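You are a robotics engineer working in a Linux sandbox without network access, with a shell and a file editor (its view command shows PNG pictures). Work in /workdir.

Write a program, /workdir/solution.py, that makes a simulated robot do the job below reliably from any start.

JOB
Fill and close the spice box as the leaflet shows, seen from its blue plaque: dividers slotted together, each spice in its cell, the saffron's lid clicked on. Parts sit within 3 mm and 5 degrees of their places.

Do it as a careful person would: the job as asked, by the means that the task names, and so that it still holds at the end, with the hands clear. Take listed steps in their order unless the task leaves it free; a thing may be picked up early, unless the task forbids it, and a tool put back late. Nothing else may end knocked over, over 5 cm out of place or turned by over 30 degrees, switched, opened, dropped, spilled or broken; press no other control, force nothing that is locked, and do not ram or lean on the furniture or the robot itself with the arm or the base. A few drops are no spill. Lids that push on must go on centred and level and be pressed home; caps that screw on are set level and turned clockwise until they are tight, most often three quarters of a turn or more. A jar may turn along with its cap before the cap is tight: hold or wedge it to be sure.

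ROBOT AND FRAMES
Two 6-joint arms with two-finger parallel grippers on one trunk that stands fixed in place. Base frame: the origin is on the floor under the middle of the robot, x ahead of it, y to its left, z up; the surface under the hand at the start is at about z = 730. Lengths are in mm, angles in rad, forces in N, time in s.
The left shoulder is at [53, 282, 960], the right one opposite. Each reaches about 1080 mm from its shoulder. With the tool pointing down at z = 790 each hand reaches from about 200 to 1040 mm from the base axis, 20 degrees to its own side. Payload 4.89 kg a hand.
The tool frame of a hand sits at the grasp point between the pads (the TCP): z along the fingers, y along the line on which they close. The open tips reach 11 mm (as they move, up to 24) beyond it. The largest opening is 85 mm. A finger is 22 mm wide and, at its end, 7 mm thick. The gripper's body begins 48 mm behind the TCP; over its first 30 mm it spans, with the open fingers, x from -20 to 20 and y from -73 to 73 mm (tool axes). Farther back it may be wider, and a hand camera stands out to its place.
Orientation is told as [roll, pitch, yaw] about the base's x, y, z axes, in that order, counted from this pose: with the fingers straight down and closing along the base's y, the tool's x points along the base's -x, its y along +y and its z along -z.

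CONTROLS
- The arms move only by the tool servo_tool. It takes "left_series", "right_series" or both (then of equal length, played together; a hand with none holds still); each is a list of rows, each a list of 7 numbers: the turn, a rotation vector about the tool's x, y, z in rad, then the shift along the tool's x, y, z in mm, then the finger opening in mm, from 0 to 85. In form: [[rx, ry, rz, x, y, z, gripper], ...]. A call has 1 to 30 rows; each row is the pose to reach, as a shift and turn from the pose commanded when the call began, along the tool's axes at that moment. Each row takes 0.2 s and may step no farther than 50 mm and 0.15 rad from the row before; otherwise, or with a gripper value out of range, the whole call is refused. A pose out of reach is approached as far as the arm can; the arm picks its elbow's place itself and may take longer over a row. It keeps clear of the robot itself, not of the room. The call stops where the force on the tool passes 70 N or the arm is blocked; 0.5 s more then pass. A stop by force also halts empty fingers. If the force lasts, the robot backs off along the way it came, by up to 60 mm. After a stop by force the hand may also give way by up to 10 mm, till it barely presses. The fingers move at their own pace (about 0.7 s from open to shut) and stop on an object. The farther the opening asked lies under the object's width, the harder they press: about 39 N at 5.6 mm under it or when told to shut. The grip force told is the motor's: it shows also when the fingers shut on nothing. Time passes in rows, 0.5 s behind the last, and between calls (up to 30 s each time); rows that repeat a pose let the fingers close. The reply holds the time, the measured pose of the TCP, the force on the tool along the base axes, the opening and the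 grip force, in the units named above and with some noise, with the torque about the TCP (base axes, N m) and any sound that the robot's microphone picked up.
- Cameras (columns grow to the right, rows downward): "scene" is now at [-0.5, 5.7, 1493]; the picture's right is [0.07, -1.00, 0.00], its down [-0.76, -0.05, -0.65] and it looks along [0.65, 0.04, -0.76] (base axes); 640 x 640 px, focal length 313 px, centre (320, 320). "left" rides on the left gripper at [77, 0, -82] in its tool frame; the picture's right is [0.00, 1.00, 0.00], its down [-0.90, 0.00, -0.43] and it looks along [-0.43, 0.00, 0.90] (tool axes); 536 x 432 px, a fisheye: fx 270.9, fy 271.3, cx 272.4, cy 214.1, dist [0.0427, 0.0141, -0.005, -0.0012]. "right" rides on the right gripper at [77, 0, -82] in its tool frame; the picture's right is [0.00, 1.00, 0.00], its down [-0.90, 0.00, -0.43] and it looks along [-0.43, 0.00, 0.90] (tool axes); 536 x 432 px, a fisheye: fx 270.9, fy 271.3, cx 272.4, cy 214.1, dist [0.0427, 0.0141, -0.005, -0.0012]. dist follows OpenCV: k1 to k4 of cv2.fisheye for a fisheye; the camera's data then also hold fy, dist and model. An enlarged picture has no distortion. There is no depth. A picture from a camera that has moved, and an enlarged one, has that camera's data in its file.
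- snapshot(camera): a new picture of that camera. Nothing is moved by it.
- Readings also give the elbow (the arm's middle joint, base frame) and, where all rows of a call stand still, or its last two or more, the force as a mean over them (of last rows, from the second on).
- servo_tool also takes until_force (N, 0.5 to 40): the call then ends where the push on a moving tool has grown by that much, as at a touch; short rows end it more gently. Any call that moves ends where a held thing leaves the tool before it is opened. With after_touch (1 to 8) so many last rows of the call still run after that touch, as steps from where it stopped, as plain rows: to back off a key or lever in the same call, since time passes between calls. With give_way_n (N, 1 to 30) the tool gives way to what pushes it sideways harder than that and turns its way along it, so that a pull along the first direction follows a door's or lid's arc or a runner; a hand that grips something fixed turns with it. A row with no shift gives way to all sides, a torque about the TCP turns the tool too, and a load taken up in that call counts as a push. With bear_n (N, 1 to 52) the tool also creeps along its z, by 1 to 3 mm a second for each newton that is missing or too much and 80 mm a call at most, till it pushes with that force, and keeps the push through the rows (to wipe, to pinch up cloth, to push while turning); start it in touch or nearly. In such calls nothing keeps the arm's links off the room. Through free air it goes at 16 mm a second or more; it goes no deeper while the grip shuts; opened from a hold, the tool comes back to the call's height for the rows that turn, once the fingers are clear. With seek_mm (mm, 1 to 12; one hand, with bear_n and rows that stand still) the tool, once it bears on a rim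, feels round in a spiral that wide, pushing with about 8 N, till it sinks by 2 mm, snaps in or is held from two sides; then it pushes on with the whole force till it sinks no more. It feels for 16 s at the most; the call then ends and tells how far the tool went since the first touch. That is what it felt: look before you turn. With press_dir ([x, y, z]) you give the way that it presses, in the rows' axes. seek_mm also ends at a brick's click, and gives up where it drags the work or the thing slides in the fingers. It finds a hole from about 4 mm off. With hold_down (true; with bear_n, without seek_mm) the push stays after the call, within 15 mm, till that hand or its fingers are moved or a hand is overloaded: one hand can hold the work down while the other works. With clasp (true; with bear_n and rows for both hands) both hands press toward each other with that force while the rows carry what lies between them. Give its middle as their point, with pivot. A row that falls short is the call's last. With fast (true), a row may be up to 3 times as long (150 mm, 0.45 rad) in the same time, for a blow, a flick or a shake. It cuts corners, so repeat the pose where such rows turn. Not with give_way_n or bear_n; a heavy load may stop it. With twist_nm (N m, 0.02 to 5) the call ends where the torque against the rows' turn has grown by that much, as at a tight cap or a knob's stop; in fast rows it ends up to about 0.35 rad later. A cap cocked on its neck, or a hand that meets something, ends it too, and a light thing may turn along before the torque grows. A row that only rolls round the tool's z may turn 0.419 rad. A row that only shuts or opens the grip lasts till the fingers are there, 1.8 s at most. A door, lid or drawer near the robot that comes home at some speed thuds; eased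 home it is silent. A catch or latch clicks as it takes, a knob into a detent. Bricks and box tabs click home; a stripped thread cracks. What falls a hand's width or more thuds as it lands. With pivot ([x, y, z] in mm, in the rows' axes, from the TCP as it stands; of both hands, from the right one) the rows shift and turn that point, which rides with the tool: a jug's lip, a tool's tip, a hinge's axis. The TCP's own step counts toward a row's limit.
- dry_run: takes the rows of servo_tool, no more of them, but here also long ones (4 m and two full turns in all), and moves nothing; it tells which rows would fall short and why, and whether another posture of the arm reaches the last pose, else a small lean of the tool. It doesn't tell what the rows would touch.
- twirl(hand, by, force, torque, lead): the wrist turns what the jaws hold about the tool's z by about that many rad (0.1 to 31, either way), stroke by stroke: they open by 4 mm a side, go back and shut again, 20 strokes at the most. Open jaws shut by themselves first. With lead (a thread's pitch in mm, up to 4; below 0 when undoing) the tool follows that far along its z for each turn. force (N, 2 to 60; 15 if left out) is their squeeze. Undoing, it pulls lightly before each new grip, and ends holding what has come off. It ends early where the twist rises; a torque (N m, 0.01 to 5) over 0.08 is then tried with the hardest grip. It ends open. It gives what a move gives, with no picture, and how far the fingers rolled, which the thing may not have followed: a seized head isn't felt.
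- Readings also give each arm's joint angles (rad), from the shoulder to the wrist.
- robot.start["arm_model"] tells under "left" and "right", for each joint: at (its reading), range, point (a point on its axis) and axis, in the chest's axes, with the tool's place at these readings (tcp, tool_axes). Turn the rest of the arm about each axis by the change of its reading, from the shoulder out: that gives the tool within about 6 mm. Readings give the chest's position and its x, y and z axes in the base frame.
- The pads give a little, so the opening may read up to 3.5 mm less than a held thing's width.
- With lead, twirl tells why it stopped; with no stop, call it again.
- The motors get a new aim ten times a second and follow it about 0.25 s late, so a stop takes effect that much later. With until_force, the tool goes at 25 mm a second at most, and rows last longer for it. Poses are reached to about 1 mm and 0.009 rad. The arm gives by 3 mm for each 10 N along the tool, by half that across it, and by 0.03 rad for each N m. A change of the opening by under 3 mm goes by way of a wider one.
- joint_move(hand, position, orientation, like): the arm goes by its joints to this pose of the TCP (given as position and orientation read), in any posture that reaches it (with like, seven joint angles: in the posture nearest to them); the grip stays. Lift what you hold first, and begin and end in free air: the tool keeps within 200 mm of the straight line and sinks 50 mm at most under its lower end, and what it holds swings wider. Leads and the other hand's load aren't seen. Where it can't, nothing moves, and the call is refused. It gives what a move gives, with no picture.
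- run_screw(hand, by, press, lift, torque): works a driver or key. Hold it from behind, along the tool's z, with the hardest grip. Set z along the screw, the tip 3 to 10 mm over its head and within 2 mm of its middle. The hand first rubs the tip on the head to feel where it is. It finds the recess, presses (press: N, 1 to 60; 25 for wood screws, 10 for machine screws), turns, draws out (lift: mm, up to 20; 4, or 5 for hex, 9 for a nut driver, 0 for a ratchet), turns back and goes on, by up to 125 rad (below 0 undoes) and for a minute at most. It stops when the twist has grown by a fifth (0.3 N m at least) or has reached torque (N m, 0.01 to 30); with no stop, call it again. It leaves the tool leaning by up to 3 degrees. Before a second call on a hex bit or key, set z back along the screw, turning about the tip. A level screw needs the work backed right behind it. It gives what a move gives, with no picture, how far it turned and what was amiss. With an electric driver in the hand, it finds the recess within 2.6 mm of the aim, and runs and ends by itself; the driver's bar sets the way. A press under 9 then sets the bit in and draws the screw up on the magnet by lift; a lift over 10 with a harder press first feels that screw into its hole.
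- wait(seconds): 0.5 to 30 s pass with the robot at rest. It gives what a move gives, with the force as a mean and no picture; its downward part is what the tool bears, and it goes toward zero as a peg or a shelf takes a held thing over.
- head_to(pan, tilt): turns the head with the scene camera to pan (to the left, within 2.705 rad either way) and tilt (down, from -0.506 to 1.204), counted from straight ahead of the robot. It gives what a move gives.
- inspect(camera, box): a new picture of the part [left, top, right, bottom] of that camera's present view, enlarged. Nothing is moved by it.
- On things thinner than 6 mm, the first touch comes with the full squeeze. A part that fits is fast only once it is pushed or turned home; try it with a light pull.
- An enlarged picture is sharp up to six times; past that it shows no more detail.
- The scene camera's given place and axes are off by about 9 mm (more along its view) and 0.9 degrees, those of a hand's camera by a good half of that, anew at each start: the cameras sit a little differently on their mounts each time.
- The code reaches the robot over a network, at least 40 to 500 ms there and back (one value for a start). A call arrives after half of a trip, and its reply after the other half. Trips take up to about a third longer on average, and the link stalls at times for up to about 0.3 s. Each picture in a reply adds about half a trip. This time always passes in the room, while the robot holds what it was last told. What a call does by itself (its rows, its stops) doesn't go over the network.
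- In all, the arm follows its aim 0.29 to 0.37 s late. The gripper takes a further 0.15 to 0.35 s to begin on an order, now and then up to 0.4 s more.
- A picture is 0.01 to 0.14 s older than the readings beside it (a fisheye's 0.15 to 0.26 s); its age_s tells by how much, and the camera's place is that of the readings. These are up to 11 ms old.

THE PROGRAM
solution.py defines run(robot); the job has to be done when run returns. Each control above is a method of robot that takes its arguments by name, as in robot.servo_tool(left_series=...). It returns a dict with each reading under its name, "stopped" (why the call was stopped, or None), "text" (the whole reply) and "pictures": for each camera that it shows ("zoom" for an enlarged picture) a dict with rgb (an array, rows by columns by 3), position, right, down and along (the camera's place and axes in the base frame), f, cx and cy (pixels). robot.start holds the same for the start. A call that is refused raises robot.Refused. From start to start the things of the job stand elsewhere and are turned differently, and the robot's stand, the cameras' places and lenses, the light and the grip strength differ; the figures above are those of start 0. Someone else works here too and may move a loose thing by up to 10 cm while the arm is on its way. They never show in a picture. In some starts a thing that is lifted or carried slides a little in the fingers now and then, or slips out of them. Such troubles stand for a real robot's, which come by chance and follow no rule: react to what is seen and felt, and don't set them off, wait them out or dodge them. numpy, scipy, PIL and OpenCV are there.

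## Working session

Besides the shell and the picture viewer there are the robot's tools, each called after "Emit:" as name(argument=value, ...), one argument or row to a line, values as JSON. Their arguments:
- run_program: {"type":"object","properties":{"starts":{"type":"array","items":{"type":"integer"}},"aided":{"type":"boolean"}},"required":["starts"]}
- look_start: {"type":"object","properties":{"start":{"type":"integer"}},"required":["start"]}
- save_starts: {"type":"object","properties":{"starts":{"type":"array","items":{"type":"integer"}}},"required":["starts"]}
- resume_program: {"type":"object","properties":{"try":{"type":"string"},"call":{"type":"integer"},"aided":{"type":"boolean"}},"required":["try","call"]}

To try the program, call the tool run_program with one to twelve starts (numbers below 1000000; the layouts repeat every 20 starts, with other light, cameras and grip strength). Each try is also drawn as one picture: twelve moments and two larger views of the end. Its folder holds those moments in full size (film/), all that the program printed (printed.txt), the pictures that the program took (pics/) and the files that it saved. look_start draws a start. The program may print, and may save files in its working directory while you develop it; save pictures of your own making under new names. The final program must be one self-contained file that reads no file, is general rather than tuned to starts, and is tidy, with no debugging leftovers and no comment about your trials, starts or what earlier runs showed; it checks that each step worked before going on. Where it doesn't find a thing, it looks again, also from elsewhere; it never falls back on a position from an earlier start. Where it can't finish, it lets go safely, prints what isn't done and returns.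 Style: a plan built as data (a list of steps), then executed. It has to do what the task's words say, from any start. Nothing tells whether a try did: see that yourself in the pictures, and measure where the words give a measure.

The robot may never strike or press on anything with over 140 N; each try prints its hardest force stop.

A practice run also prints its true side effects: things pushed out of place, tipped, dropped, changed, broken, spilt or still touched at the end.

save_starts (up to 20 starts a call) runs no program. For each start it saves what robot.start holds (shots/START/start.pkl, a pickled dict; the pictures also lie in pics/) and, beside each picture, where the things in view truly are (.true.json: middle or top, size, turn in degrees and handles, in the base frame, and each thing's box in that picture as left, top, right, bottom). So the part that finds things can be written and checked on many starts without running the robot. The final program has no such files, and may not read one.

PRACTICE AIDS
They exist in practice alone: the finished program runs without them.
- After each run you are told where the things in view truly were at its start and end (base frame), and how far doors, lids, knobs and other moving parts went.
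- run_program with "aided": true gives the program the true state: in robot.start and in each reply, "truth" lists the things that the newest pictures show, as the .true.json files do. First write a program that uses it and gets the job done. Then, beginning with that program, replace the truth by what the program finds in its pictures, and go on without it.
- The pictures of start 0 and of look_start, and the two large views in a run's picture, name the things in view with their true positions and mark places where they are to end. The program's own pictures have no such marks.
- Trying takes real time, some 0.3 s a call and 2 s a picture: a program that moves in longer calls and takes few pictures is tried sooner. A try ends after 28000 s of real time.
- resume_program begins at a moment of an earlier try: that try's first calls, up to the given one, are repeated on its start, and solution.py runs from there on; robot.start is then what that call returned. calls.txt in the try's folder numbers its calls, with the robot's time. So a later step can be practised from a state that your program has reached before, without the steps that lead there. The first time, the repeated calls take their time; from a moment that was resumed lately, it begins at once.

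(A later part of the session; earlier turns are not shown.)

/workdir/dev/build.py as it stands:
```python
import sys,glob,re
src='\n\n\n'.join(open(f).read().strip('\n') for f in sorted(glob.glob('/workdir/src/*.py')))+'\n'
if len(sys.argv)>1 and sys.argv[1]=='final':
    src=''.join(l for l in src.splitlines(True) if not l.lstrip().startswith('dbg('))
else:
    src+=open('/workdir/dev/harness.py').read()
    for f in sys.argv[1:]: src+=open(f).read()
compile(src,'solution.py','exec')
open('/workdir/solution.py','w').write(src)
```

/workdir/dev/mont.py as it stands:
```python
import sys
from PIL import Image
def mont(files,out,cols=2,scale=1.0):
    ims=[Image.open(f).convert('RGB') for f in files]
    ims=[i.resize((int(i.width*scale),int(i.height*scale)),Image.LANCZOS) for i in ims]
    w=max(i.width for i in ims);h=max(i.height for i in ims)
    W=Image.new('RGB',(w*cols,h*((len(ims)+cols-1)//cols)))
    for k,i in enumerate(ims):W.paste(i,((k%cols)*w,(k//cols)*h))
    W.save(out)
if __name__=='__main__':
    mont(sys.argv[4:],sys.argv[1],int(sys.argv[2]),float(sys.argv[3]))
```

Emit:
run_program(
  starts=[120,121,122,123,124,125,126,127,128,129,130,131],
  aided=false,
)

```text
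start 120: the program ran to its end; ended at 1130 s after 538 calls; force stops 0; side effects: none; picture: runs/036_start120/film.png
truly, at the start (base frame, mm): spice box middle [619.0, 70.0, 748.0], turned -90.0 degrees; dark divider middle [423.0, 343.0, 750.0], turned -129.0 degrees; dark divider middle [447.0, 324.0, 750.0], turned -129.0 degrees; pale divider middle [470.0, 305.0, 750.0], turned -129.0 degrees; pale divider middle [494.0, 287.0, 750.0], turned -129.0 degrees; turmeric cup middle [597.0, -240.0, 753.0], turned 123.0 degrees; chilli cup middle [593.0, -316.0, 753.0], turned 83.0 degrees; cumin cup middle [446.0, -164.0, 753.0], turned 38.0 degrees; cardamom cup middle [544.0, -104.0, 753.0], turned -25.0 degrees; saffron cup middle [498.0, -242.0, 753.0], turned -6.0 degrees; salt cup middle [725.0, -104.0, 753.0], turned 179.0 degrees; nigella cup middle [445.0, 116.0, 753.0], turned 5.0 degrees; rose petal cup middle [766.0, 175.0, 753.0], turned -20.0 degrees; sumac cup middle [672.0, -174.0, 753.0], turned -5.0 degrees; spice box lid middle [810.0, 358.0, 761.0], turned -87.0 degrees; saffron cup lid middle [718.0, -289.0, 736.0], turned 111.0 degrees
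truly, at the end (base frame, mm): spice box middle [622.0, 71.0, 748.0], turned -90.0 degrees; dark divider middle [652.0, 71.0, 752.0], turned 90.0 degrees; dark divider middle [593.0, 72.0, 752.0], turned 90.0 degrees; pale divider middle [623.0, 101.0, 752.0], turned 180.0 degrees; pale divider middle [623.0, 42.0, 752.0], turned 180.0 degrees; turmeric cup middle [564.0, 130.0, 760.0], turned 168.0 degrees; chilli cup middle [564.0, 71.0, 760.0], turned 93.0 degrees; cumin cup middle [563.0, 11.0, 760.0], turned 82.0 degrees; cardamom cup middle [622.0, 129.0, 760.0], turned 20.0 degrees; saffron cup middle [623.0, 72.0, 760.0], turned 39.0 degrees; salt cup middle [622.0, 11.0, 760.0], turned -136.0 degrees; nigella cup middle [682.0, 130.0, 760.0], turned 50.0 degrees; rose petal cup middle [682.0, 71.0, 760.0], turned 25.0 degrees; sumac cup middle [682.0, 11.0, 760.0], turned 40.0 degrees; spice box lid middle [624.0, 71.0, 791.0], turned -90.0 degrees; saffron cup lid middle [623.0, 72.0, 780.0], turned 155.0 degrees
The box is filled and closed.

start 121: the program ran to its end; ended at 1386 s after 696 calls; force stops 0; side effects: none; picture: runs/036_start121/film.png
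truly, at the start (base frame, mm): spice box middle [658.0, 77.0, 748.0], turned -86.0 degrees; dark divider middle [601.0, 347.0, 750.0], turned -110.0 degrees; dark divider middle [629.0, 337.0, 750.0], turned -110.0 degrees; pale divider middle [657.0, 327.0, 750.0], turned -110.0 degrees; pale divider middle [686.0, 316.0, 750.0], turned -110.0 degrees; turmeric cup middle [490.0, -159.0, 753.0], turned 152.0 degrees; chilli cup middle [813.0, -126.0, 753.0], turned 100.0 degrees; cumin cup middle [728.0, -263.0, 753.0], turned -58.0 degrees; cardamom cup middle [630.0, -217.0, 753.0], turned 111.0 degrees; saffron cup middle [626.0, -93.0, 753.0], turned 96.0 degrees; salt cup middle [478.0, -68.0, 753.0], turned 153.0 degrees; nigella cup middle [497.0, 122.0, 753.0], turned -89.0 degrees; rose petal cup middle [421.0, -246.0, 753.0], turned -179.0 degrees; sumac cup middle [716.0, -134.0, 753.0], turned -180.0 degrees; spice box lid middle [864.0, 354.0, 761.0], turned -10.0 degrees; saffron cup lid middle [825.0, 69.0, 736.0], turned -67.0 degrees
truly, at the end (base frame, mm): spice box middle [657.0, 77.0, 748.0], turned -85.0 degrees; dark divider middle [687.0, 79.0, 752.0], turned 95.0 degrees; dark divider middle [628.0, 74.0, 752.0], turned 95.0 degrees; pale divider middle [655.0, 106.0, 752.0], turned -175.0 degrees; pale divider middle [660.0, 47.0, 752.0], turned -175.0 degrees; turmeric cup middle [594.0, 131.0, 760.0], turned 111.0 degrees; chilli cup middle [598.0, 72.0, 760.0], turned 61.0 degrees; cumin cup middle [602.0, 13.0, 760.0], turned -98.0 degrees; cardamom cup middle [653.0, 136.0, 760.0], turned 70.0 degrees; saffron cup middle [657.0, 77.0, 760.0], turned 63.0 degrees; salt cup middle [662.0, 19.0, 760.0], turned 118.0 degrees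; nigella cup middle [712.0, 141.0, 760.0], turned -128.0 degrees; rose petal cup middle [716.0, 82.0, 760.0], turned 140.0 degrees; sumac cup middle [720.0, 23.0, 760.0], turned 140.0 degrees; spice box lid middle [657.0, 76.0, 791.0], turned 5.0 degrees; saffron cup lid middle [657.0, 77.0, 780.0], turned -111.0 degrees
put the chilli in its cell: the chilli is not where it should be
click the saffron's lid on: it has not clicked on
click the saffron's lid on: it has not clicked on
The box is filled and closed.

start 122: the program ran to its end; ended at 1188 s after 580 calls; force stops 0; side effects: none; picture: runs/036_start122/film.png
truly, at the start (base frame, mm): spice box middle [509.0, 26.0, 748.0], turned -119.0 degrees; dark divider middle [571.0, 335.0, 750.0], turned -106.0 degrees; dark divider middle [600.0, 327.0, 750.0], turned -106.0 degrees; pale divider middle [629.0, 318.0, 750.0], turned -106.0 degrees; pale divider middle [658.0, 310.0, 750.0], turned -106.0 degrees; turmeric cup middle [817.0, -175.0, 753.0], turned 34.0 degrees; chilli cup middle [777.0, -44.0, 753.0], turned 138.0 degrees; cumin cup middle [706.0, 68.0, 753.0], turned -34.0 degrees; cardamom cup middle [726.0, -129.0, 753.0], turned -1.0 degrees; saffron cup middle [786.0, 42.0, 753.0], turned 78.0 degrees; salt cup middle [629.0, -226.0, 753.0], turned -24.0 degrees; nigella cup middle [728.0, -199.0, 753.0], turned -13.0 degrees; rose petal cup middle [713.0, 169.0, 753.0], turned -144.0 degrees; sumac cup middle [441.0, -300.0, 753.0], turned -105.0 degrees; spice box lid middle [887.0, 358.0, 761.0], turned -81.0 degrees; saffron cup lid middle [835.0, 132.0, 736.0], turned -89.0 degrees
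truly, at the end (base frame, mm): spice box middle [509.0, 25.0, 748.0], turned -119.0 degrees; dark divider middle [535.0, 10.0, 752.0], turned -119.0 degrees; dark divider middle [484.0, 39.0, 752.0], turned -119.0 degrees; pale divider middle [523.0, 50.0, 752.0], turned 151.0 degrees; pale divider middle [495.0, -1.0, 752.0], turned 151.0 degrees; turmeric cup middle [485.0, 104.0, 760.0], turned 50.0 degrees; chilli cup middle [456.0, 53.0, 760.0], turned 154.0 degrees; cumin cup middle [428.0, 1.0, 760.0], turned -18.0 degrees; cardamom cup middle [537.0, 77.0, 760.0], turned 15.0 degrees; saffron cup middle [508.0, 23.0, 760.0], turned 77.0 degrees; salt cup middle [480.0, -27.0, 760.0], turned -8.0 degrees; nigella cup middle [588.0, 48.0, 760.0], turned 49.0 degrees; rose petal cup middle [560.0, -4.0, 760.0], turned -128.0 degrees; sumac cup middle [532.0, -56.0, 760.0], turned -88.0 degrees; spice box lid middle [509.0, 26.0, 791.0], turned -119.0 degrees; saffron cup lid middle [508.0, 23.0, 780.0], turned -73.0 degrees
The box is filled and closed.

start 123: the program ran to its end; ended at 1014 s after 528 calls; force stops 0; side effects: none; picture: runs/036_start123/film.png
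truly, at the start (base frame, mm): spice box middle [574.0, -27.0, 748.0], turned -92.0 degrees; dark divider middle [442.0, 244.0, 750.0], turned -111.0 degrees; dark divider middle [470.0, 234.0, 750.0], turned -111.0 degrees; pale divider middle [498.0, 223.0, 750.0], turned -111.0 degrees; pale divider middle [526.0, 212.0, 750.0], turned -111.0 degrees; turmeric cup middle [407.0, -352.0, 753.0], turned 80.0 degrees; chilli cup middle [409.0, -140.0, 753.0], turned -13.0 degrees; cumin cup middle [689.0, -279.0, 753.0], turned 0.0 degrees; cardamom cup middle [405.0, -44.0, 753.0], turned 132.0 degrees; saffron cup middle [507.0, -397.0, 753.0], turned -72.0 degrees; salt cup middle [590.0, -216.0, 753.0], turned 71.0 degrees; nigella cup middle [511.0, -309.0, 753.0], turned -97.0 degrees; rose petal cup middle [705.0, -170.0, 753.0], turned -177.0 degrees; sumac cup middle [322.0, -149.0, 753.0], turned 160.0 degrees; spice box lid middle [728.0, 217.0, 761.0], turned -170.0 degrees; saffron cup lid middle [725.0, 30.0, 736.0], turned 80.0 degrees
truly, at the end (base frame, mm): spice box middle [573.0, -26.0, 748.0], turned -91.0 degrees; dark divider middle [603.0, -27.0, 752.0], turned -91.0 degrees; dark divider middle [544.0, -26.0, 752.0], turned -91.0 degrees; pale divider middle [574.0, 3.0, 752.0], turned 179.0 degrees; pale divider middle [573.0, -56.0, 752.0], turned 179.0 degrees; turmeric cup middle [515.0, 34.0, 760.0], turned 124.0 degrees; chilli cup middle [513.0, -26.0, 760.0], turned 31.0 degrees; cumin cup middle [513.0, -85.0, 760.0], turned 44.0 degrees; cardamom cup middle [573.0, 32.0, 760.0], turned 176.0 degrees; saffron cup middle [573.0, -26.0, 760.0], turned -28.0 degrees; salt cup middle [572.0, -85.0, 760.0], turned 115.0 degrees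; nigella cup middle [634.0, 31.0, 760.0], turned -120.0 degrees; rose petal cup middle [631.0, -28.0, 760.0], turned -133.0 degrees; sumac cup middle [632.0, -87.0, 760.0], turned -156.0 degrees; spice box lid middle [574.0, -27.0, 791.0], turned 179.0 degrees; saffron cup lid middle [573.0, -26.0, 780.0], turned 36.0 degrees
The box is filled and closed.

start 124: the program ran to its end; ended at 1017 s after 514 calls; force stops 0; side effects: none; picture: runs/036_start124/film.png
truly, at the start (base frame, mm): spice box middle [574.0, 117.0, 748.0], turned -91.0 degrees; dark divider middle [444.0, 338.0, 750.0], turned -59.0 degrees; dark divider middle [470.0, 354.0, 750.0], turned -59.0 degrees; pale divider middle [496.0, 369.0, 750.0], turned -59.0 degrees; pale divider middle [521.0, 384.0, 750.0], turned -59.0 degrees; turmeric cup middle [612.0, -132.0, 753.0], turned -12.0 degrees; chilli cup middle [524.0, -45.0, 753.0], turned -28.0 degrees; cumin cup middle [337.0, -174.0, 753.0], turned -179.0 degrees; cardamom cup middle [270.0, 44.0, 753.0], turned -76.0 degrees; saffron cup middle [724.0, -224.0, 753.0], turned 84.0 degrees; salt cup middle [640.0, -46.0, 753.0], turned -94.0 degrees; nigella cup middle [513.0, -152.0, 753.0], turned -109.0 degrees; rose petal cup middle [422.0, 76.0, 753.0], turned 60.0 degrees; sumac cup middle [529.0, -256.0, 753.0], turned -43.0 degrees; spice box lid middle [821.0, 360.0, 761.0], turned 98.0 degrees; saffron cup lid middle [728.0, 48.0, 736.0], turned 95.0 degrees
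truly, at the end (base frame, mm): spice box middle [574.0, 117.0, 748.0], turned -91.0 degrees; dark divider middle [604.0, 116.0, 752.0], turned 89.0 degrees; dark divider middle [545.0, 118.0, 752.0], turned 89.0 degrees; pale divider middle [575.0, 146.0, 752.0], turned -1.0 degrees; pale divider middle [574.0, 88.0, 752.0], turned -1.0 degrees; turmeric cup middle [516.0, 177.0, 760.0], turned 32.0 degrees; chilli cup middle [514.0, 117.0, 760.0], turned -13.0 degrees; cumin cup middle [513.0, 58.0, 760.0], turned -136.0 degrees; cardamom cup middle [575.0, 176.0, 760.0], turned -33.0 degrees; saffron cup middle [573.0, 117.0, 760.0], turned 127.0 degrees; salt cup middle [573.0, 57.0, 760.0], turned -105.0 degrees; nigella cup middle [634.0, 173.0, 760.0], turned -65.0 degrees; rose petal cup middle [633.0, 114.0, 760.0], turned 103.0 degrees; sumac cup middle [631.0, 55.0, 760.0], turned 1.0 degrees; spice box lid middle [574.0, 116.0, 791.0], turned 89.0 degrees; saffron cup lid middle [573.0, 117.0, 780.0], turned 139.0 degrees
The box is filled and closed.

start 125: the program ran to its end; ended at 1087 s after 602 calls; force stops 0; side effects: none; picture: runs/036_start125/film.png
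truly, at the start (base frame, mm): spice box middle [590.0, 115.0, 748.0], turned -94.0 degrees; dark divider middle [591.0, 365.0, 750.0], turned -75.0 degrees; dark divider middle [620.0, 373.0, 750.0], turned -75.0 degrees; pale divider middle [649.0, 380.0, 750.0], turned -75.0 degrees; pale divider middle [678.0, 388.0, 750.0], turned -75.0 degrees; turmeric cup middle [495.0, -160.0, 753.0], turned 11.0 degrees; chilli cup middle [764.0, -149.0, 753.0], turned -95.0 degrees; cumin cup middle [780.0, 54.0, 753.0], turned 134.0 degrees; cardamom cup middle [571.0, -146.0, 753.0], turned -180.0 degrees; saffron cup middle [974.0, -238.0, 753.0], turned 82.0 degrees; salt cup middle [516.0, -70.0, 753.0], turned 88.0 degrees; nigella cup middle [659.0, -251.0, 753.0], turned -129.0 degrees; rose petal cup middle [760.0, -60.0, 753.0], turned -82.0 degrees; sumac cup middle [836.0, -211.0, 753.0], turned 169.0 degrees; spice box lid middle [946.0, 397.0, 761.0], turned 160.0 degrees; saffron cup lid middle [754.0, 145.0, 736.0], turned -87.0 degrees
truly, at the end (base frame, mm): spice box middle [586.0, 115.0, 748.0], turned -94.0 degrees; dark divider middle [616.0, 113.0, 752.0], turned 86.0 degrees; dark divider middle [557.0, 117.0, 752.0], turned 86.0 degrees; pale divider middle [589.0, 145.0, 752.0], turned -4.0 degrees; pale divider middle [585.0, 86.0, 752.0], turned -4.0 degrees; turmeric cup middle [531.0, 177.0, 760.0], turned 53.0 degrees; chilli cup middle [527.0, 119.0, 760.0], turned -54.0 degrees; cumin cup middle [523.0, 60.0, 760.0], turned 177.0 degrees; cardamom cup middle [590.0, 174.0, 760.0], turned -138.0 degrees; saffron cup middle [587.0, 115.0, 760.0], turned 122.0 degrees; salt cup middle [583.0, 56.0, 760.0], turned 129.0 degrees;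 nigella cup middle [650.0, 169.0, 760.0], turned -87.0 degrees; rose petal cup middle [646.0, 111.0, 760.0], turned -113.0 degrees; sumac cup middle [641.0, 52.0, 760.0], turned -150.0 degrees; spice box lid middle [587.0, 115.0, 791.0], turned 176.0 degrees; saffron cup lid middle [587.0, 115.0, 780.0], turned -46.0 degrees
put the cumin in its cell: the cumin is not where it should be
The box is filled and closed.

start 126: the program ran to its end; ended at 1114 s after 587 calls; force stops 0; side effects: none; picture: runs/036_start126/film.png
truly, at the start (base frame, mm): spice box middle [431.0, 189.0, 748.0], turned 3.0 degrees; dark divider middle [457.0, 423.0, 750.0], turned -73.0 degrees; dark divider middle [485.0, 432.0, 750.0], turned -73.0 degrees; pale divider middle [514.0, 441.0, 750.0], turned -73.0 degrees; pale divider middle [543.0, 449.0, 750.0], turned -73.0 degrees; turmeric cup middle [545.0, 15.0, 753.0], turned 145.0 degrees; chilli cup middle [446.0, 13.0, 753.0], turned 93.0 degrees; cumin cup middle [735.0, -137.0, 753.0], turned 9.0 degrees; cardamom cup middle [711.0, 250.0, 753.0], turned -5.0 degrees; saffron cup middle [784.0, -227.0, 753.0], turned 41.0 degrees; salt cup middle [635.0, 47.0, 753.0], turned 55.0 degrees; nigella cup middle [637.0, 154.0, 753.0], turned -71.0 degrees; rose petal cup middle [724.0, 124.0, 753.0], turned -9.0 degrees; sumac cup middle [491.0, -172.0, 753.0], turned -42.0 degrees; spice box lid middle [822.0, 437.0, 761.0], turned -130.0 degrees; saffron cup lid middle [740.0, 35.0, 736.0], turned 149.0 degrees
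truly, at the end (base frame, mm): spice box middle [429.0, 187.0, 748.0], turned 3.0 degrees; dark divider middle [427.0, 217.0, 752.0], turned 4.0 degrees; dark divider middle [431.0, 158.0, 752.0], turned 4.0 degrees; pale divider middle [400.0, 186.0, 752.0], turned -87.0 degrees; pale divider middle [458.0, 190.0, 752.0], turned -87.0 degrees; turmeric cup middle [373.0, 127.0, 760.0], turned 104.0 degrees; chilli cup middle [432.0, 129.0, 760.0], turned 52.0 degrees; cumin cup middle [491.0, 132.0, 760.0], turned -32.0 degrees; cardamom cup middle [369.0, 185.0, 760.0], turned -46.0 degrees; saffron cup middle [429.0, 187.0, 760.0], turned 37.0 degrees; salt cup middle [488.0, 191.0, 760.0], turned 104.0 degrees; nigella cup middle [366.0, 243.0, 760.0], turned -23.0 degrees; rose petal cup middle [424.0, 246.0, 760.0], turned 74.0 degrees; sumac cup middle [485.0, 250.0, 760.0], turned 7.0 degrees; spice box lid middle [428.0, 188.0, 791.0], turned -87.0 degrees; saffron cup lid middle [429.0, 187.0, 780.0], turned 105.0 degrees
put the saffron in its cell: the saffron is not where it should be
put the saffron in its cell: the hand met something on its way down
The box is filled and closed.

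start 127: the program ran to its end; ended at 1147 s after 597 calls; force stops 0; side effects: none; picture: runs/036_start127/film.png
truly, at the start (base frame, mm): spice box middle [666.0, 37.0, 748.0], turned -89.0 degrees; dark divider middle [507.0, 251.0, 750.0], turned -83.0 degrees; dark divider middle [537.0, 254.0, 750.0], turned -83.0 degrees; pale divider middle [567.0, 258.0, 750.0], turned -83.0 degrees; pale divider middle [596.0, 261.0, 750.0], turned -83.0 degrees; turmeric cup middle [601.0, -250.0, 753.0], turned 38.0 degrees; chilli cup middle [579.0, -134.0, 753.0], turned 43.0 degrees; cumin cup middle [781.0, -368.0, 753.0], turned -85.0 degrees; cardamom cup middle [453.0, -336.0, 753.0], turned 71.0 degrees; saffron cup middle [801.0, -188.0, 753.0], turned 96.0 degrees; salt cup middle [488.0, 57.0, 753.0], turned -115.0 degrees; nigella cup middle [686.0, -342.0, 753.0], turned 25.0 degrees; rose petal cup middle [684.0, -118.0, 753.0], turned 134.0 degrees; sumac cup middle [705.0, -227.0, 753.0], turned 65.0 degrees; spice box lid middle [882.0, 284.0, 761.0], turned 159.0 degrees; saffron cup lid middle [826.0, 57.0, 736.0], turned 62.0 degrees
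truly, at the end (base frame, mm): spice box middle [666.0, 39.0, 748.0], turned -89.0 degrees; dark divider middle [696.0, 39.0, 752.0], turned -89.0 degrees; dark divider middle [637.0, 38.0, 752.0], turned -89.0 degrees; pale divider middle [667.0, 68.0, 752.0], turned 1.0 degrees; pale divider middle [667.0, 10.0, 752.0], turned 1.0 degrees; turmeric cup middle [606.0, 97.0, 760.0], turned -6.0 degrees; chilli cup middle [608.0, 37.0, 760.0], turned -1.0 degrees; cumin cup middle [609.0, -22.0, 760.0], turned -128.0 degrees; cardamom cup middle [665.0, 98.0, 760.0], turned 27.0 degrees; saffron cup middle [666.0, 39.0, 760.0], turned 53.0 degrees; salt cup middle [667.0, -19.0, 760.0], turned -159.0 degrees; nigella cup middle [725.0, 100.0, 760.0], turned -19.0 degrees; rose petal cup middle [726.0, 40.0, 760.0], turned 131.0 degrees; sumac cup middle [727.0, -18.0, 760.0], turned 21.0 degrees; spice box lid middle [667.0, 38.0, 791.0], turned -179.0 degrees; saffron cup lid middle [666.0, 39.0, 780.0], turned 18.0 degrees
The box is filled and closed.

start 128: the program ran to its end; ended at 1409 s after 668 calls; force stops 0; side effects: none; picture: runs/036_start128/film.png
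truly, at the start (base frame, mm): spice box middle [719.0, 120.0, 748.0], turned -90.0 degrees; dark divider middle [494.0, 386.0, 750.0], turned -127.0 degrees; dark divider middle [518.0, 368.0, 750.0], turned -127.0 degrees; pale divider middle [542.0, 350.0, 750.0], turned -127.0 degrees; pale divider middle [566.0, 332.0, 750.0], turned -127.0 degrees; turmeric cup middle [768.0, -185.0, 753.0], turned 133.0 degrees; chilli cup middle [529.0, 88.0, 753.0], turned -80.0 degrees; cumin cup middle [429.0, -169.0, 753.0], turned -31.0 degrees; cardamom cup middle [861.0, 135.0, 753.0], turned 174.0 degrees; saffron cup middle [876.0, -243.0, 753.0], turned -116.0 degrees; salt cup middle [674.0, -179.0, 753.0], turned -121.0 degrees; nigella cup middle [456.0, -58.0, 753.0], turned 0.0 degrees; rose petal cup middle [601.0, -58.0, 753.0], turned 119.0 degrees; sumac cup middle [844.0, -79.0, 753.0], turned 131.0 degrees; spice box lid middle [870.0, 363.0, 761.0], turned -80.0 degrees; saffron cup lid middle [871.0, 30.0, 736.0], turned 93.0 degrees
truly, at the end (base frame, mm): spice box middle [718.0, 121.0, 748.0], turned -90.0 degrees; dark divider middle [748.0, 121.0, 752.0], turned 90.0 degrees; dark divider middle [689.0, 122.0, 752.0], turned 90.0 degrees; pale divider middle [718.0, 151.0, 752.0], turned -180.0 degrees; pale divider middle [719.0, 92.0, 752.0], turned -180.0 degrees; turmeric cup middle [660.0, 181.0, 760.0], turned 88.0 degrees; chilli cup middle [659.0, 122.0, 760.0], turned -125.0 degrees; cumin cup middle [660.0, 61.0, 760.0], turned -77.0 degrees; cardamom cup middle [719.0, 181.0, 760.0], turned 146.0 degrees; saffron cup middle [719.0, 121.0, 760.0], turned -164.0 degrees; salt cup middle [718.0, 63.0, 760.0], turned -167.0 degrees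; nigella cup middle [777.0, 180.0, 760.0], turned -45.0 degrees; rose petal cup middle [778.0, 122.0, 760.0], turned 76.0 degrees; sumac cup middle [777.0, 63.0, 760.0], turned 86.0 degrees; spice box lid middle [718.0, 122.0, 791.0], turned -90.0 degrees; saffron cup lid middle [719.0, 121.0, 780.0], turned 49.0 degrees
put the saffron in its cell: the saffron is not where it should be
The box is filled and closed.

start 129: the program ran to its end; ended at 1100 s after 567 calls; force stops 0; side effects: none; picture: runs/036_start129/film.png
truly, at the start (base frame, mm): spice box middle [589.0, 59.0, 748.0], turned 6.0 degrees; dark divider middle [466.0, 305.0, 750.0], turned -88.0 degrees; dark divider middle [496.0, 306.0, 750.0], turned -88.0 degrees; pale divider middle [526.0, 307.0, 750.0], turned -88.0 degrees; pale divider middle [556.0, 309.0, 750.0], turned -88.0 degrees; turmeric cup middle [774.0, -225.0, 753.0], turned 120.0 degrees; chilli cup middle [579.0, -313.0, 753.0], turned -105.0 degrees; cumin cup middle [421.0, -114.0, 753.0], turned 164.0 degrees; cardamom cup middle [433.0, -26.0, 753.0], turned -102.0 degrees; saffron cup middle [755.0, -44.0, 753.0], turned 22.0 degrees; salt cup middle [557.0, -153.0, 753.0], turned -111.0 degrees; nigella cup middle [679.0, -258.0, 753.0], turned 89.0 degrees; rose petal cup middle [668.0, -113.0, 753.0], turned -138.0 degrees; sumac cup middle [338.0, -108.0, 753.0], turned 39.0 degrees; spice box lid middle [822.0, 336.0, 761.0], turned 89.0 degrees; saffron cup lid middle [758.0, 177.0, 736.0], turned 89.0 degrees
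truly, at the end (base frame, mm): spice box middle [589.0, 59.0, 748.0], turned 6.0 degrees; dark divider middle [586.0, 90.0, 752.0], turned 6.0 degrees; dark divider middle [592.0, 31.0, 752.0], turned 6.0 degrees; pale divider middle [560.0, 57.0, 752.0], turned -84.0 degrees; pale divider middle [618.0, 63.0, 752.0], turned -84.0 degrees; turmeric cup middle [535.0, -4.0, 760.0], turned 81.0 degrees; chilli cup middle [595.0, 2.0, 760.0], turned -144.0 degrees; cumin cup middle [653.0, 7.0, 760.0], turned 125.0 degrees; cardamom cup middle [530.0, 54.0, 760.0], turned -62.0 degrees; saffron cup middle [590.0, 60.0, 760.0], turned -18.0 degrees; salt cup middle [648.0, 66.0, 760.0], turned -150.0 degrees; nigella cup middle [524.0, 113.0, 760.0], turned 49.0 degrees; rose petal cup middle [583.0, 119.0, 760.0], turned -177.0 degrees; sumac cup middle [641.0, 125.0, 760.0], turned 0.0 degrees; spice box lid middle [590.0, 60.0, 791.0], turned 96.0 degrees; saffron cup lid middle [590.0, 60.0, 780.0], turned 88.0 degrees
The box is filled and closed.

start 130: the program ran to its end; ended at 1215 s after 582 calls; force stops 0; side effects: none; picture: runs/036_start130/film.png
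truly, at the start (base frame, mm): spice box middle [518.0, 79.0, 748.0], turned -52.0 degrees; dark divider middle [568.0, 350.0, 750.0], turned -102.0 degrees; dark divider middle [597.0, 344.0, 750.0], turned -102.0 degrees; pale divider middle [627.0, 338.0, 750.0], turned -102.0 degrees; pale divider middle [656.0, 331.0, 750.0], turned -102.0 degrees; turmeric cup middle [529.0, -157.0, 753.0], turned -163.0 degrees; chilli cup middle [417.0, -200.0, 753.0], turned -25.0 degrees; cumin cup middle [744.0, -204.0, 753.0], turned -153.0 degrees; cardamom cup middle [615.0, -231.0, 753.0], turned -8.0 degrees; saffron cup middle [867.0, -322.0, 753.0], turned 163.0 degrees; salt cup middle [659.0, -144.0, 753.0], turned 151.0 degrees; nigella cup middle [512.0, -241.0, 753.0], turned 13.0 degrees; rose petal cup middle [759.0, -100.0, 753.0], turned 96.0 degrees; sumac cup middle [777.0, -302.0, 753.0], turned -24.0 degrees; spice box lid middle [850.0, 335.0, 761.0], turned -98.0 degrees; saffron cup lid middle [717.0, 24.0, 736.0], turned -54.0 degrees
truly, at the end (base frame, mm): spice box middle [516.0, 78.0, 748.0], turned -52.0 degrees; dark divider middle [539.0, 96.0, 752.0], turned 128.0 degrees; dark divider middle [493.0, 60.0, 752.0], turned 128.0 degrees; pale divider middle [498.0, 102.0, 752.0], turned -142.0 degrees; pale divider middle [534.0, 55.0, 752.0], turned -142.0 degrees; turmeric cup middle [432.0, 88.0, 760.0], turned -171.0 degrees; chilli cup middle [470.0, 41.0, 760.0], turned -33.0 degrees; cumin cup middle [506.0, -4.0, 760.0], turned -159.0 degrees; cardamom cup middle [480.0, 125.0, 760.0], turned -15.0 degrees; saffron cup middle [516.0, 78.0, 760.0], turned 156.0 degrees; salt cup middle [552.0, 30.0, 760.0], turned 144.0 degrees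; nigella cup middle [525.0, 161.0, 760.0], turned -12.0 degrees; rose petal cup middle [561.0, 114.0, 760.0], turned 89.0 degrees; sumac cup middle [599.0, 68.0, 760.0], turned -31.0 degrees; spice box lid middle [517.0, 78.0, 791.0], turned -53.0 degrees; saffron cup lid middle [516.0, 78.0, 780.0], turned -63.0 degrees
The box is filled and closed.

start 131: the program ran to its end; ended at 1174 s after 614 calls; force stops 0; side effects: none; picture: runs/036_start131/film.png
truly, at the start (base frame, mm): spice box middle [608.0, 84.0, 748.0], turned -102.0 degrees; dark divider middle [513.0, 338.0, 750.0], turned -109.0 degrees; dark divider middle [542.0, 329.0, 750.0], turned -109.0 degrees; pale divider middle [570.0, 319.0, 750.0], turned -109.0 degrees; pale divider middle [598.0, 310.0, 750.0], turned -109.0 degrees; turmeric cup middle [566.0, -253.0, 753.0], turned 49.0 degrees; chilli cup middle [476.0, -259.0, 753.0], turned 60.0 degrees; cumin cup middle [650.0, -168.0, 753.0], turned -14.0 degrees; cardamom cup middle [362.0, -211.0, 753.0], turned 45.0 degrees; saffron cup middle [681.0, -90.0, 753.0], turned 177.0 degrees; salt cup middle [501.0, -163.0, 753.0], turned 165.0 degrees; nigella cup middle [405.0, -112.0, 753.0], turned -8.0 degrees; rose petal cup middle [347.0, 83.0, 753.0], turned 121.0 degrees; sumac cup middle [427.0, 56.0, 753.0], turned 89.0 degrees; spice box lid middle [776.0, 350.0, 761.0], turned -98.0 degrees; saffron cup lid middle [576.0, -129.0, 736.0], turned -88.0 degrees
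truly, at the end (base frame, mm): spice box middle [607.0, 85.0, 748.0], turned -102.0 degrees; dark divider middle [636.0, 79.0, 752.0], turned -102.0 degrees; dark divider middle [579.0, 91.0, 752.0], turned -102.0 degrees; pale divider middle [613.0, 115.0, 752.0], turned 168.0 degrees; pale divider middle [601.0, 57.0, 752.0], turned 168.0 degrees; turmeric cup middle [561.0, 155.0, 760.0], turned 92.0 degrees; chilli cup middle [549.0, 97.0, 760.0], turned 93.0 degrees; cumin cup middle [537.0, 38.0, 760.0], turned 21.0 degrees; cardamom cup middle [619.0, 142.0, 760.0], turned 78.0 degrees; saffron cup middle [607.0, 86.0, 760.0], turned 179.0 degrees; salt cup middle [595.0, 25.0, 760.0], turned -162.0 degrees; nigella cup middle [676.0, 131.0, 760.0], turned 24.0 degrees; rose petal cup middle [665.0, 73.0, 760.0], turned 155.0 degrees; sumac cup middle [652.0, 14.0, 760.0], turned 121.0 degrees; spice box lid middle [607.0, 84.0, 791.0], turned -102.0 degrees; saffron cup lid middle [607.0, 86.0, 780.0], turned -54.0 degrees
put the sumac in its cell: the part slipped out of the fingers
put the turmeric in its cell: the part slipped out of the fingers
The box is filled and closed.
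```

```bash
cd /workdir && cat dev/check.py && python3 dev/check.py <<'E'
120: 622 71 -90 | 652 71 593 72 623 101 623 42 | 564 130 564 71 563 11 622 129 623 72 622 11 682 130 682 71 682 11 | 624 71 | 623 72
121: 657 77 -85 | 687 79 628 74 655 106 660 47 | 594 131 598 72 602 13 653 136 657 77 662 19 712 141 716 82 720 23 | 657 76 | 657 77
122: 509 25 -119 | 535 10 484 39 523 50 495 -1 | 485 104 456 53 428 1 537 77 508 23 480 -27 588 48 560 -4 532 -56 | 509 26 | 508 23
123: 573 -26 -91 | 603 -27 544 -26 574 3 573 -56 | 515 34 513 -26 513 -85 573 32 573 -26 572 -85 634 31 631 -28 632 -87 | 574 -27 | 573 -26
124: 574 117 -91 | 604 116 545 118 575 146 574 88 | 516 177 514 117 513 58 575 176 573 117 573 57 634 173 633 114 631 55 | 574 116 | 573 117
125: 586 115 -94 | 616 113 557 117 589 145 585 86 | 531 177 527 119 523 60 590 174 587 115 583 56 650 169 646 111 641 52 | 587 115 | 587 115
126: 429 187 3 | 427 217 431 158 400 186 458 190 | 373 127 432 129 491 132 369 185 429 187 488 191 366 243 424 246 485 250 | 428 188 | 429 187
127: 666 39 -89 | 696 39 637 38 667 68 667 10 | 606 97 608 37 609 -22 665 98 666 39 667 -19 725 100 726 40 727 -18 | 667 38 | 666 39
128: 718 121 -90 | 748 121 689 122 718 151 719 92 | 660 181 659 122 660 61 719 181 719 121 718 63 777 180 778 122 777 63 | 718 122 | 719 121
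129: 589 59 6 | 586 90 592 31 560 57 618 63 | 535 -4 595 2 653 7 530 54 590 60 648 66 524 113 583 119 641 125 | 590 60 | 590 60
130: 516 78 -52 | 539 96 493 60 498 102 534 55 | 432 88 470 41 506 -4 480 125 516 78 552 30 525 161 561 114 599 68 | 517 78 | 516 78
131: 607 85 -102 | 636 79 579 91 613 115 601 57 | 561 155 549 97 537 38 619 142 607 86 595 25 676 131 665 73 652 14 | 607 84 | 607 86
E
```

```text
"""usage: python3 dev/check.py < file with lines: start: box x y yaw | 4 dividers x y z yaw | 9 cups x y z | lid x y z yaw | cap x y z"""
import sys,re,numpy as np
CELLS={"turmeric":(-1,1),"chilli":(-1,0),"cumin":(-1,-1),"cardamom":(0,1),"saffron":(0,0),"salt":(0,-1),"nigella":(1,1),"rose":(1,0),"sumac":(1,-1)}
for line in sys.stdin:
    if not line.strip(): continue
    tag,rest=line.split(':')
    box,div,cups,lid,cap=[np.array(p.split(),float) for p in rest.split('|')]
    div=div.reshape(4,2);cups=cups.reshape(9,2)
    c=div.mean(0);yaw=np.radians(box[2]+90)
    out=[]
    for cc in (c,box[:2]):
        e=[np.linalg.norm((p-cc)@A-59.1*np.array(k)) for p,k in zip(cups,CELLS.values())]
        out.append(f'cups max {max(e):.1f} ({list(CELLS)[int(np.argmax(e))]})')
    d=(div-c)@A
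    print(tag,out,'div',np.round(d,0).tolist(),'lid',round(np.linalg.norm(lid[:2]-c),1),'cap-saffron',round(np.linalg.norm(cap[:2]-cups[4]),1))
120 ['cups max 1.8 (cardamom)', 'cups max 1.4 (saffron)'] div [[29.0, -0.0], [-30.0, 0.0], [0.0, 30.0], [0.0, -30.0]] lid 1.3 cap-saffron 0.0
121 ['cups max 1.9 (cumin)', 'cups max 1.3 (cumin)'] div [[30.0, -0.0], [-30.0, 0.0], [0.0, 30.0], [-0.0, -30.0]] lid 0.7 cap-saffron 0.0
122 ['cups max 2.0 (saffron)', 'cups max 2.2 (saffron)'] div [[30.0, -0.0], [-29.0, 0.0], [-0.0, 29.0], [-0.0, -29.0]] lid 1.5 cap-saffron 0.0
123 ['cups max 1.7 (rose)', 'cups max 1.5 (cardamom)'] div [[30.0, 0.0], [-30.0, -0.0], [-0.0, 30.0], [0.0, -30.0]] lid 0.7 cap-saffron 0.0
124 ['cups max 2.4 (sumac)', 'cups max 2.2 (sumac)'] div [[30.0, -0.0], [-30.0, 0.0], [-0.0, 29.0], [0.0, -29.0]] lid 1.1 cap-saffron 0.0
125 ['cups max 1.6 (turmeric)', 'cups max 1.2 (nigella)'] div [[29.0, -0.0], [-30.0, -0.0], [0.0, 30.0], [0.0, -29.0]] lid 0.4 cap-saffron 0.0
126 ['cups max 2.1 (rose)', 'cups max 2.1 (turmeric)'] div [[29.0, 0.0], [-30.0, -0.0], [-0.0, 29.0], [1.0, -29.0]] lid 1.0 cap-saffron 0.0
127 ['cups max 1.6 (salt)', 'cups max 1.5 (chilli)'] div [[29.0, -0.0], [-30.0, -0.0], [1.0, 29.0], [-0.0, -29.0]] lid 0.8 cap-saffron 0.0
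128 ['cups max 1.5 (cumin)', 'cups max 1.4 (turmeric)'] div [[30.0, -0.0], [-30.0, 0.0], [-0.0, 30.0], [0.0, -30.0]] lid 0.7 cap-saffron 0.0
129 ['cups max 1.6 (turmeric)', 'cups max 2.4 (turmeric)'] div [[30.0, -0.0], [-29.0, 0.0], [-0.0, 29.0], [-0.0, -29.0]] lid 1.0 cap-saffron 0.0
130 ['cups max 1.7 (salt)', 'cups max 1.6 (rose)'] div [[29.0, -0.0], [-29.0, -0.0], [0.0, 30.0], [-0.0, -29.0]] lid 1.0 cap-saffron 0.0
131 ['cups max 2.7 (salt)', 'cups max 2.2 (salt)'] div [[29.0, -0.0], [-29.0, -0.0], [-1.0, 30.0], [-0.0, -29.0]] lid 1.5 cap-saffron 0.0
```

```bash
cd /workdir && ls runs/036_start121 runs/036_start121/film && grep -n -i "snap\|click\|thud\|heard" runs/036_start121/calls.txt | head -20; sed -n 1,5p runs/036_start121/calls.txt | cut -c1-300; wc -l runs/036_start121/calls.txt
```

```text
runs/036_start121:
calls.txt
film
film.png
pics
printed.txt
solution.py

runs/036_start121/film:
00_0s.png
01_41s.png
02_101s.png
03_153s.png
04_219s.png
05_309s.png
06_483s.png
07_663s.png
08_824s.png
09_965s.png
10_1189s.png
11_1386s.png
3:3 6.2 s snapshot
5:5 9.5 s snapshot
8:8 19.8 s snapshot
10:10 24.4 s snapshot
12:12 28.1 s snapshot
14:14 31.6 s snapshot
17:17 36.1 s snapshot
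20:20 40.8 s snapshot
24:24 53.5 s snapshot
26:26 58.1 s snapshot
28:28 61.8 s snapshot
30:30 65.3 s snapshot
33:33 69.8 s snapshot
36:36 74.7 s snapshot
38:38 80.4 s snapshot
40:40 83.7 s snapshot
42:42 87.0 s snapshot
52:52 112.2 s snapshot
78:78 174.7 s snapshot
104:104 234.8 s snapshot
1 3.0 s servo_tool
2 5.9 s servo_tool
3 6.2 s snapshot
4 9.2 s servo_tool
5 9.5 s snapshot
696 runs/036_start121/calls.txt
```

View /workdir/runs/036_start121/film.png

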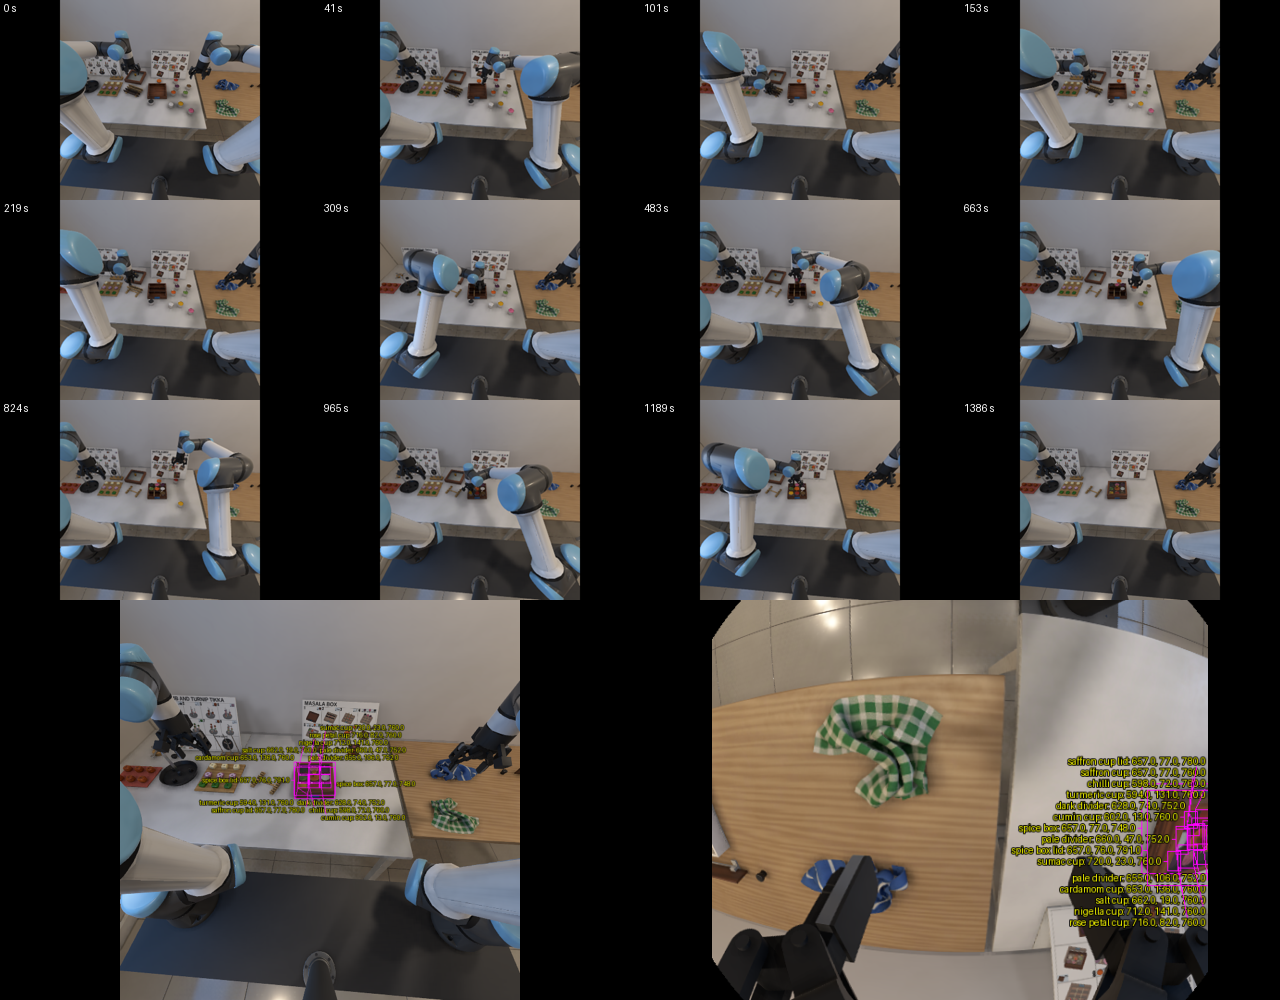

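```bash
cd /workdir && cat dev/show.py; ls runs/036_start121/pics | grep png | tail -70 | tr '\n' ' '; echo; sed -n 500,660p runs/036_start121/calls.txt | tr '\n' ';'
```

```text
import sys
sys.path.insert(0,'/workdir/dev')
from lib import *
from mont import mont
d=sys.argv[1];L=getlog(d)
cols=int(sys.argv[2]);sc=float(sys.argv[3])
mont([picfile(d,L,int(i)) for i in sys.argv[4:]],'/workdir/tmp/m.png',cols,sc)
458_right.png 467_right.png 480_zoom.png 481_right.png 485_right.png 488_zoom.png 489_right.png 498_right.png 510_zoom.png 511_right.png 517_left.png 520_zoom.png 521_left.png 533_left.png 535_zoom.png 536_left.png 547_zoom.png 548_left.png 559_left.png 563_zoom.png 564_left.png 573_left.png 575_zoom.png 576_left.png 588_zoom.png 589_left.png 601_left.png 604_zoom.png 605_left.png 614_left.png 616_zoom.png 617_left.png 629_zoom.png 630_left.png 638_left.png 639_zoom.png 640_zoom.png 641_zoom.png 642_zoom.png 643_zoom.png 644_zoom.png 645_zoom.png 646_zoom.png 647_zoom.png 687_left.png 688_zoom.png 689_zoom.png 690_zoom.png 691_zoom.png 692_zoom.png 693_zoom.png 694_zoom.png 695_zoom.png 696_zoom.png 710_left.png 711_zoom.png 712_zoom.png 713_zoom.png 714_zoom.png 715_zoom.png 716_zoom.png 717_zoom.png 718_zoom.png 719_zoom.png 722_left.png 724_left.png 726_left.png 736_left.png 751_left.png 753_left.png 
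500 1063.0 s servo_tool;501 1064.1 s servo_tool;502 1065.9 s servo_tool;503 1069.3 s servo_tool;504 1070.7 s servo_tool;505 1070.9 s snapshot;506 1076.3 s servo_tool;507 1077.5 s servo_tool;508 1077.8 s inspect;509 1078.2 s snapshot;510 1080.0 s servo_tool;511 1082.1 s servo_tool;512 1083.4 s servo_tool;513 1084.9 s servo_tool;514 1086.8 s servo_tool;515 1089.3 s servo_tool;516 1091.4 s servo_tool;517 1093.1 s servo_tool;518 1093.4 s snapshot;519 1096.0 s servo_tool;520 1096.3 s inspect;521 1096.7 s snapshot;522 1099.1 s servo_tool;523 1101.6 s servo_tool;524 1103.1 s servo_tool;525 1104.5 s servo_tool;526 1108.4 s servo_tool;527 1110.8 s servo_tool;528 1114.2 s servo_tool;529 1116.5 s servo_tool;530 1117.6 s servo_tool;531 1118.7 s servo_tool;532 1120.4 s servo_tool;533 1120.7 s inspect;534 1121.1 s snapshot;535 1122.9 s servo_tool;536 1125.6 s servo_tool;537 1128.2 s servo_tool;538 1129.4 s servo_tool;539 1131.7 s servo_tool;540 1133.3 s servo_tool;541 1134.4 s servo_tool;542 1136.2 s servo_tool;543 1139.7 s servo_tool;544 1141.0 s servo_tool;545 1141.3 s snapshot;546 1146.5 s servo_tool;547 1147.8 s servo_tool;548 1148.1 s inspect;549 1148.5 s snapshot;550 1150.2 s servo_tool;551 1152.2 s servo_tool;552 1153.5 s servo_tool;553 1155.0 s servo_tool;554 1157.0 s servo_tool;555 1159.2 s servo_tool;556 1161.4 s servo_tool;557 1163.1 s servo_tool;558 1163.3 s snapshot;559 1166.0 s servo_tool;560 1166.3 s inspect;561 1166.8 s snapshot;562 1169.2 s servo_tool;563 1171.6 s servo_tool;564 1173.2 s servo_tool;565 1176.8 s servo_tool;566 1179.5 s servo_tool;567 1182.3 s servo_tool;568 1184.6 s servo_tool;569 1185.7 s servo_tool;570 1186.8 s servo_tool;571 1188.5 s servo_tool;572 1188.8 s inspect;573 1189.2 s snapshot;574 1191.1 s servo_tool;575 1194.2 s servo_tool;576 1198.8 s servo_tool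;577 1201.8 s servo_tool;578 1202.9 s servo_tool;579 1204.6 s servo_tool;580 1207.6 s servo_tool;581 1207.9 s snapshot;582 1208.3 s inspect;583 1208.8 s inspect;584 1209.2 s inspect;585 1209.7 s inspect;586 1210.2 s inspect;587 1210.6 s inspect;588 1211.1 s inspect;589 1211.5 s inspect;590 1212.0 s inspect;591 1215.3 s servo_tool;592 1216.8 s servo_tool;593 1218.7 s servo_tool;594 1220.1 s servo_tool;595 1221.6 s servo_tool;596 1223.0 s servo_tool;597 1225.2 s servo_tool;598 1227.4 s servo_tool;599 1229.0 s servo_tool;600 1230.4 s servo_tool;601 1232.7 s servo_tool;602 1234.4 s servo_tool;603 1235.5 s servo_tool;604 1238.0 s servo_tool;605 1239.3 s servo_tool;606 1241.2 s servo_tool;607 1242.4 s servo_tool;608 1244.0 s servo_tool;609 1245.8 s servo_tool;610 1248.2 s servo_tool;611 1249.7 s servo_tool;612 1251.1 s servo_tool;613 1253.4 s servo_tool;614 1254.5 s servo_tool;615 1255.6 s servo_tool;616 1258.0 s servo_tool;617 1259.3 s servo_tool;618 1261.2 s servo_tool;619 1262.5 s servo_tool;620 1264.0 s servo_tool;621 1266.0 s servo_tool;622 1268.3 s servo_tool;623 1269.8 s servo_tool;624 1271.2 s servo_tool;625 1273.4 s servo_tool;626 1275.1 s servo_tool;627 1276.8 s servo_tool;628 1279.9 s servo_tool;629 1280.2 s snapshot;630 1280.8 s inspect;631 1281.2 s inspect;632 1281.8 s inspect;633 1282.2 s inspect;634 1282.7 s inspect;635 1283.2 s inspect;636 1283.7 s inspect;637 1284.3 s inspect;638 1284.8 s inspect;639 1288.1 s servo_tool;640 1289.6 s servo_tool;641 1291.5 s servo_tool;642 1292.8 s servo_tool;643 1294.3 s servo_tool;644 1296.4 s servo_tool;645 1298.8 s servo_tool;646 1300.3 s servo_tool;647 1301.8 s servo_tool;648 1304.2 s servo_tool;649 1305.9 s servo_tool;650 1307.6 s servo_tool;651 1310.7 s servo_tool;652 1310.9 s snapshot;653 1311.4 s inspect;654 1311.9 s inspect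;655 1312.3 s inspect;656 1312.8 s inspect;657 1313.3 s inspect;658 1313.8 s inspect;659 1314.2 s inspect;660 1314.8 s inspect;
```

```bash
cd /workdir && python3 - <<'E'
import sys
sys.path.insert(0,'dev')
from mont import mont
d='runs/036_start121/pics/'
mont([d+n for n in "520_zoom.png 535_zoom.png 547_zoom.png 548_left.png 563_zoom.png 575_zoom.png 588_zoom.png 589_left.png 604_zoom.png 616_zoom.png 629_zoom.png 630_left.png".split()],'tmp/m.png',4,0.6)
E
```

```text
(no output)
```

View /workdir/tmp/m.png

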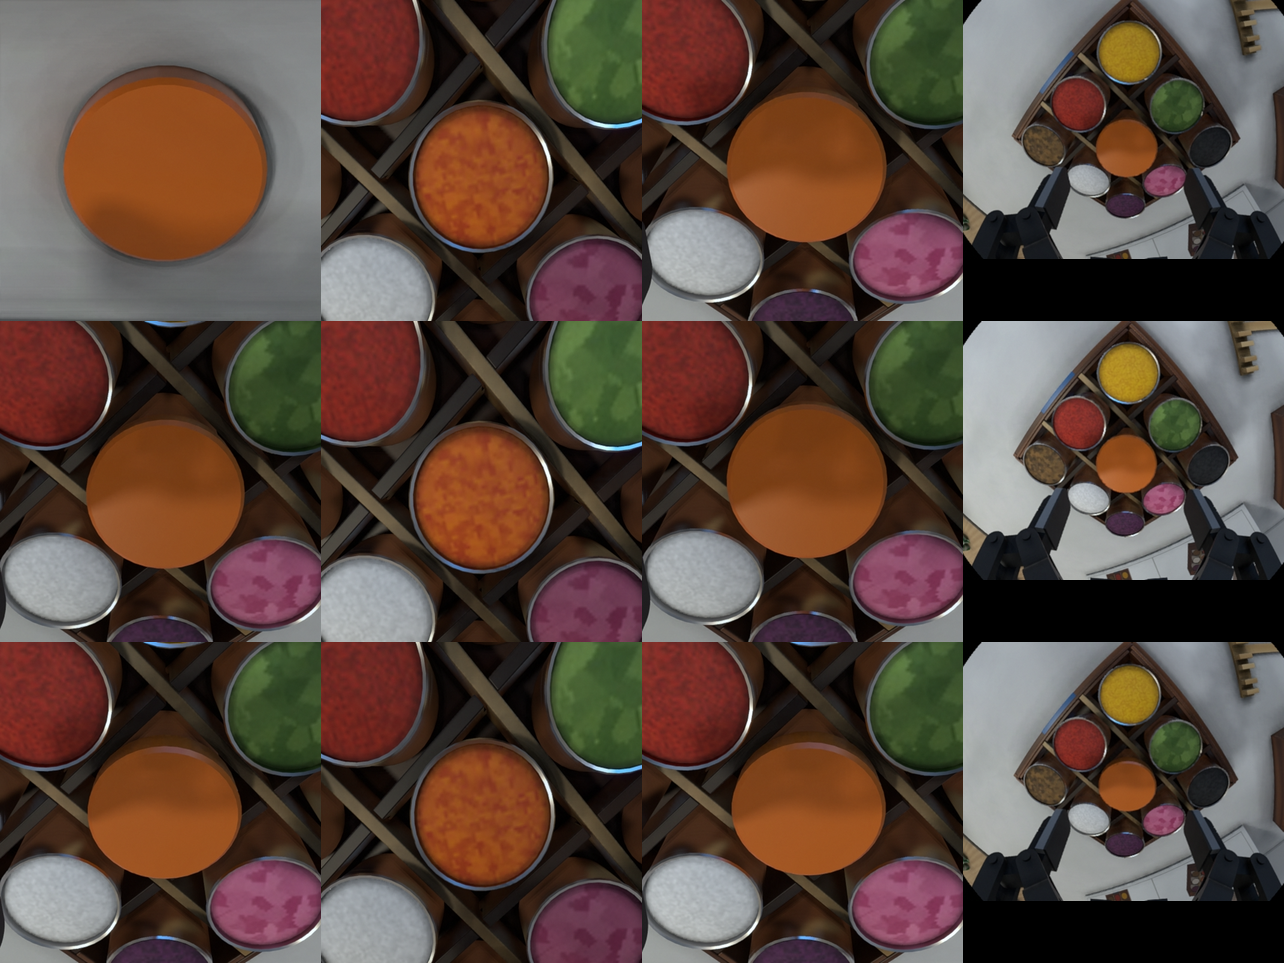

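```bash
cd /workdir && python3 dev/build.py
```

```text
(no output)
```

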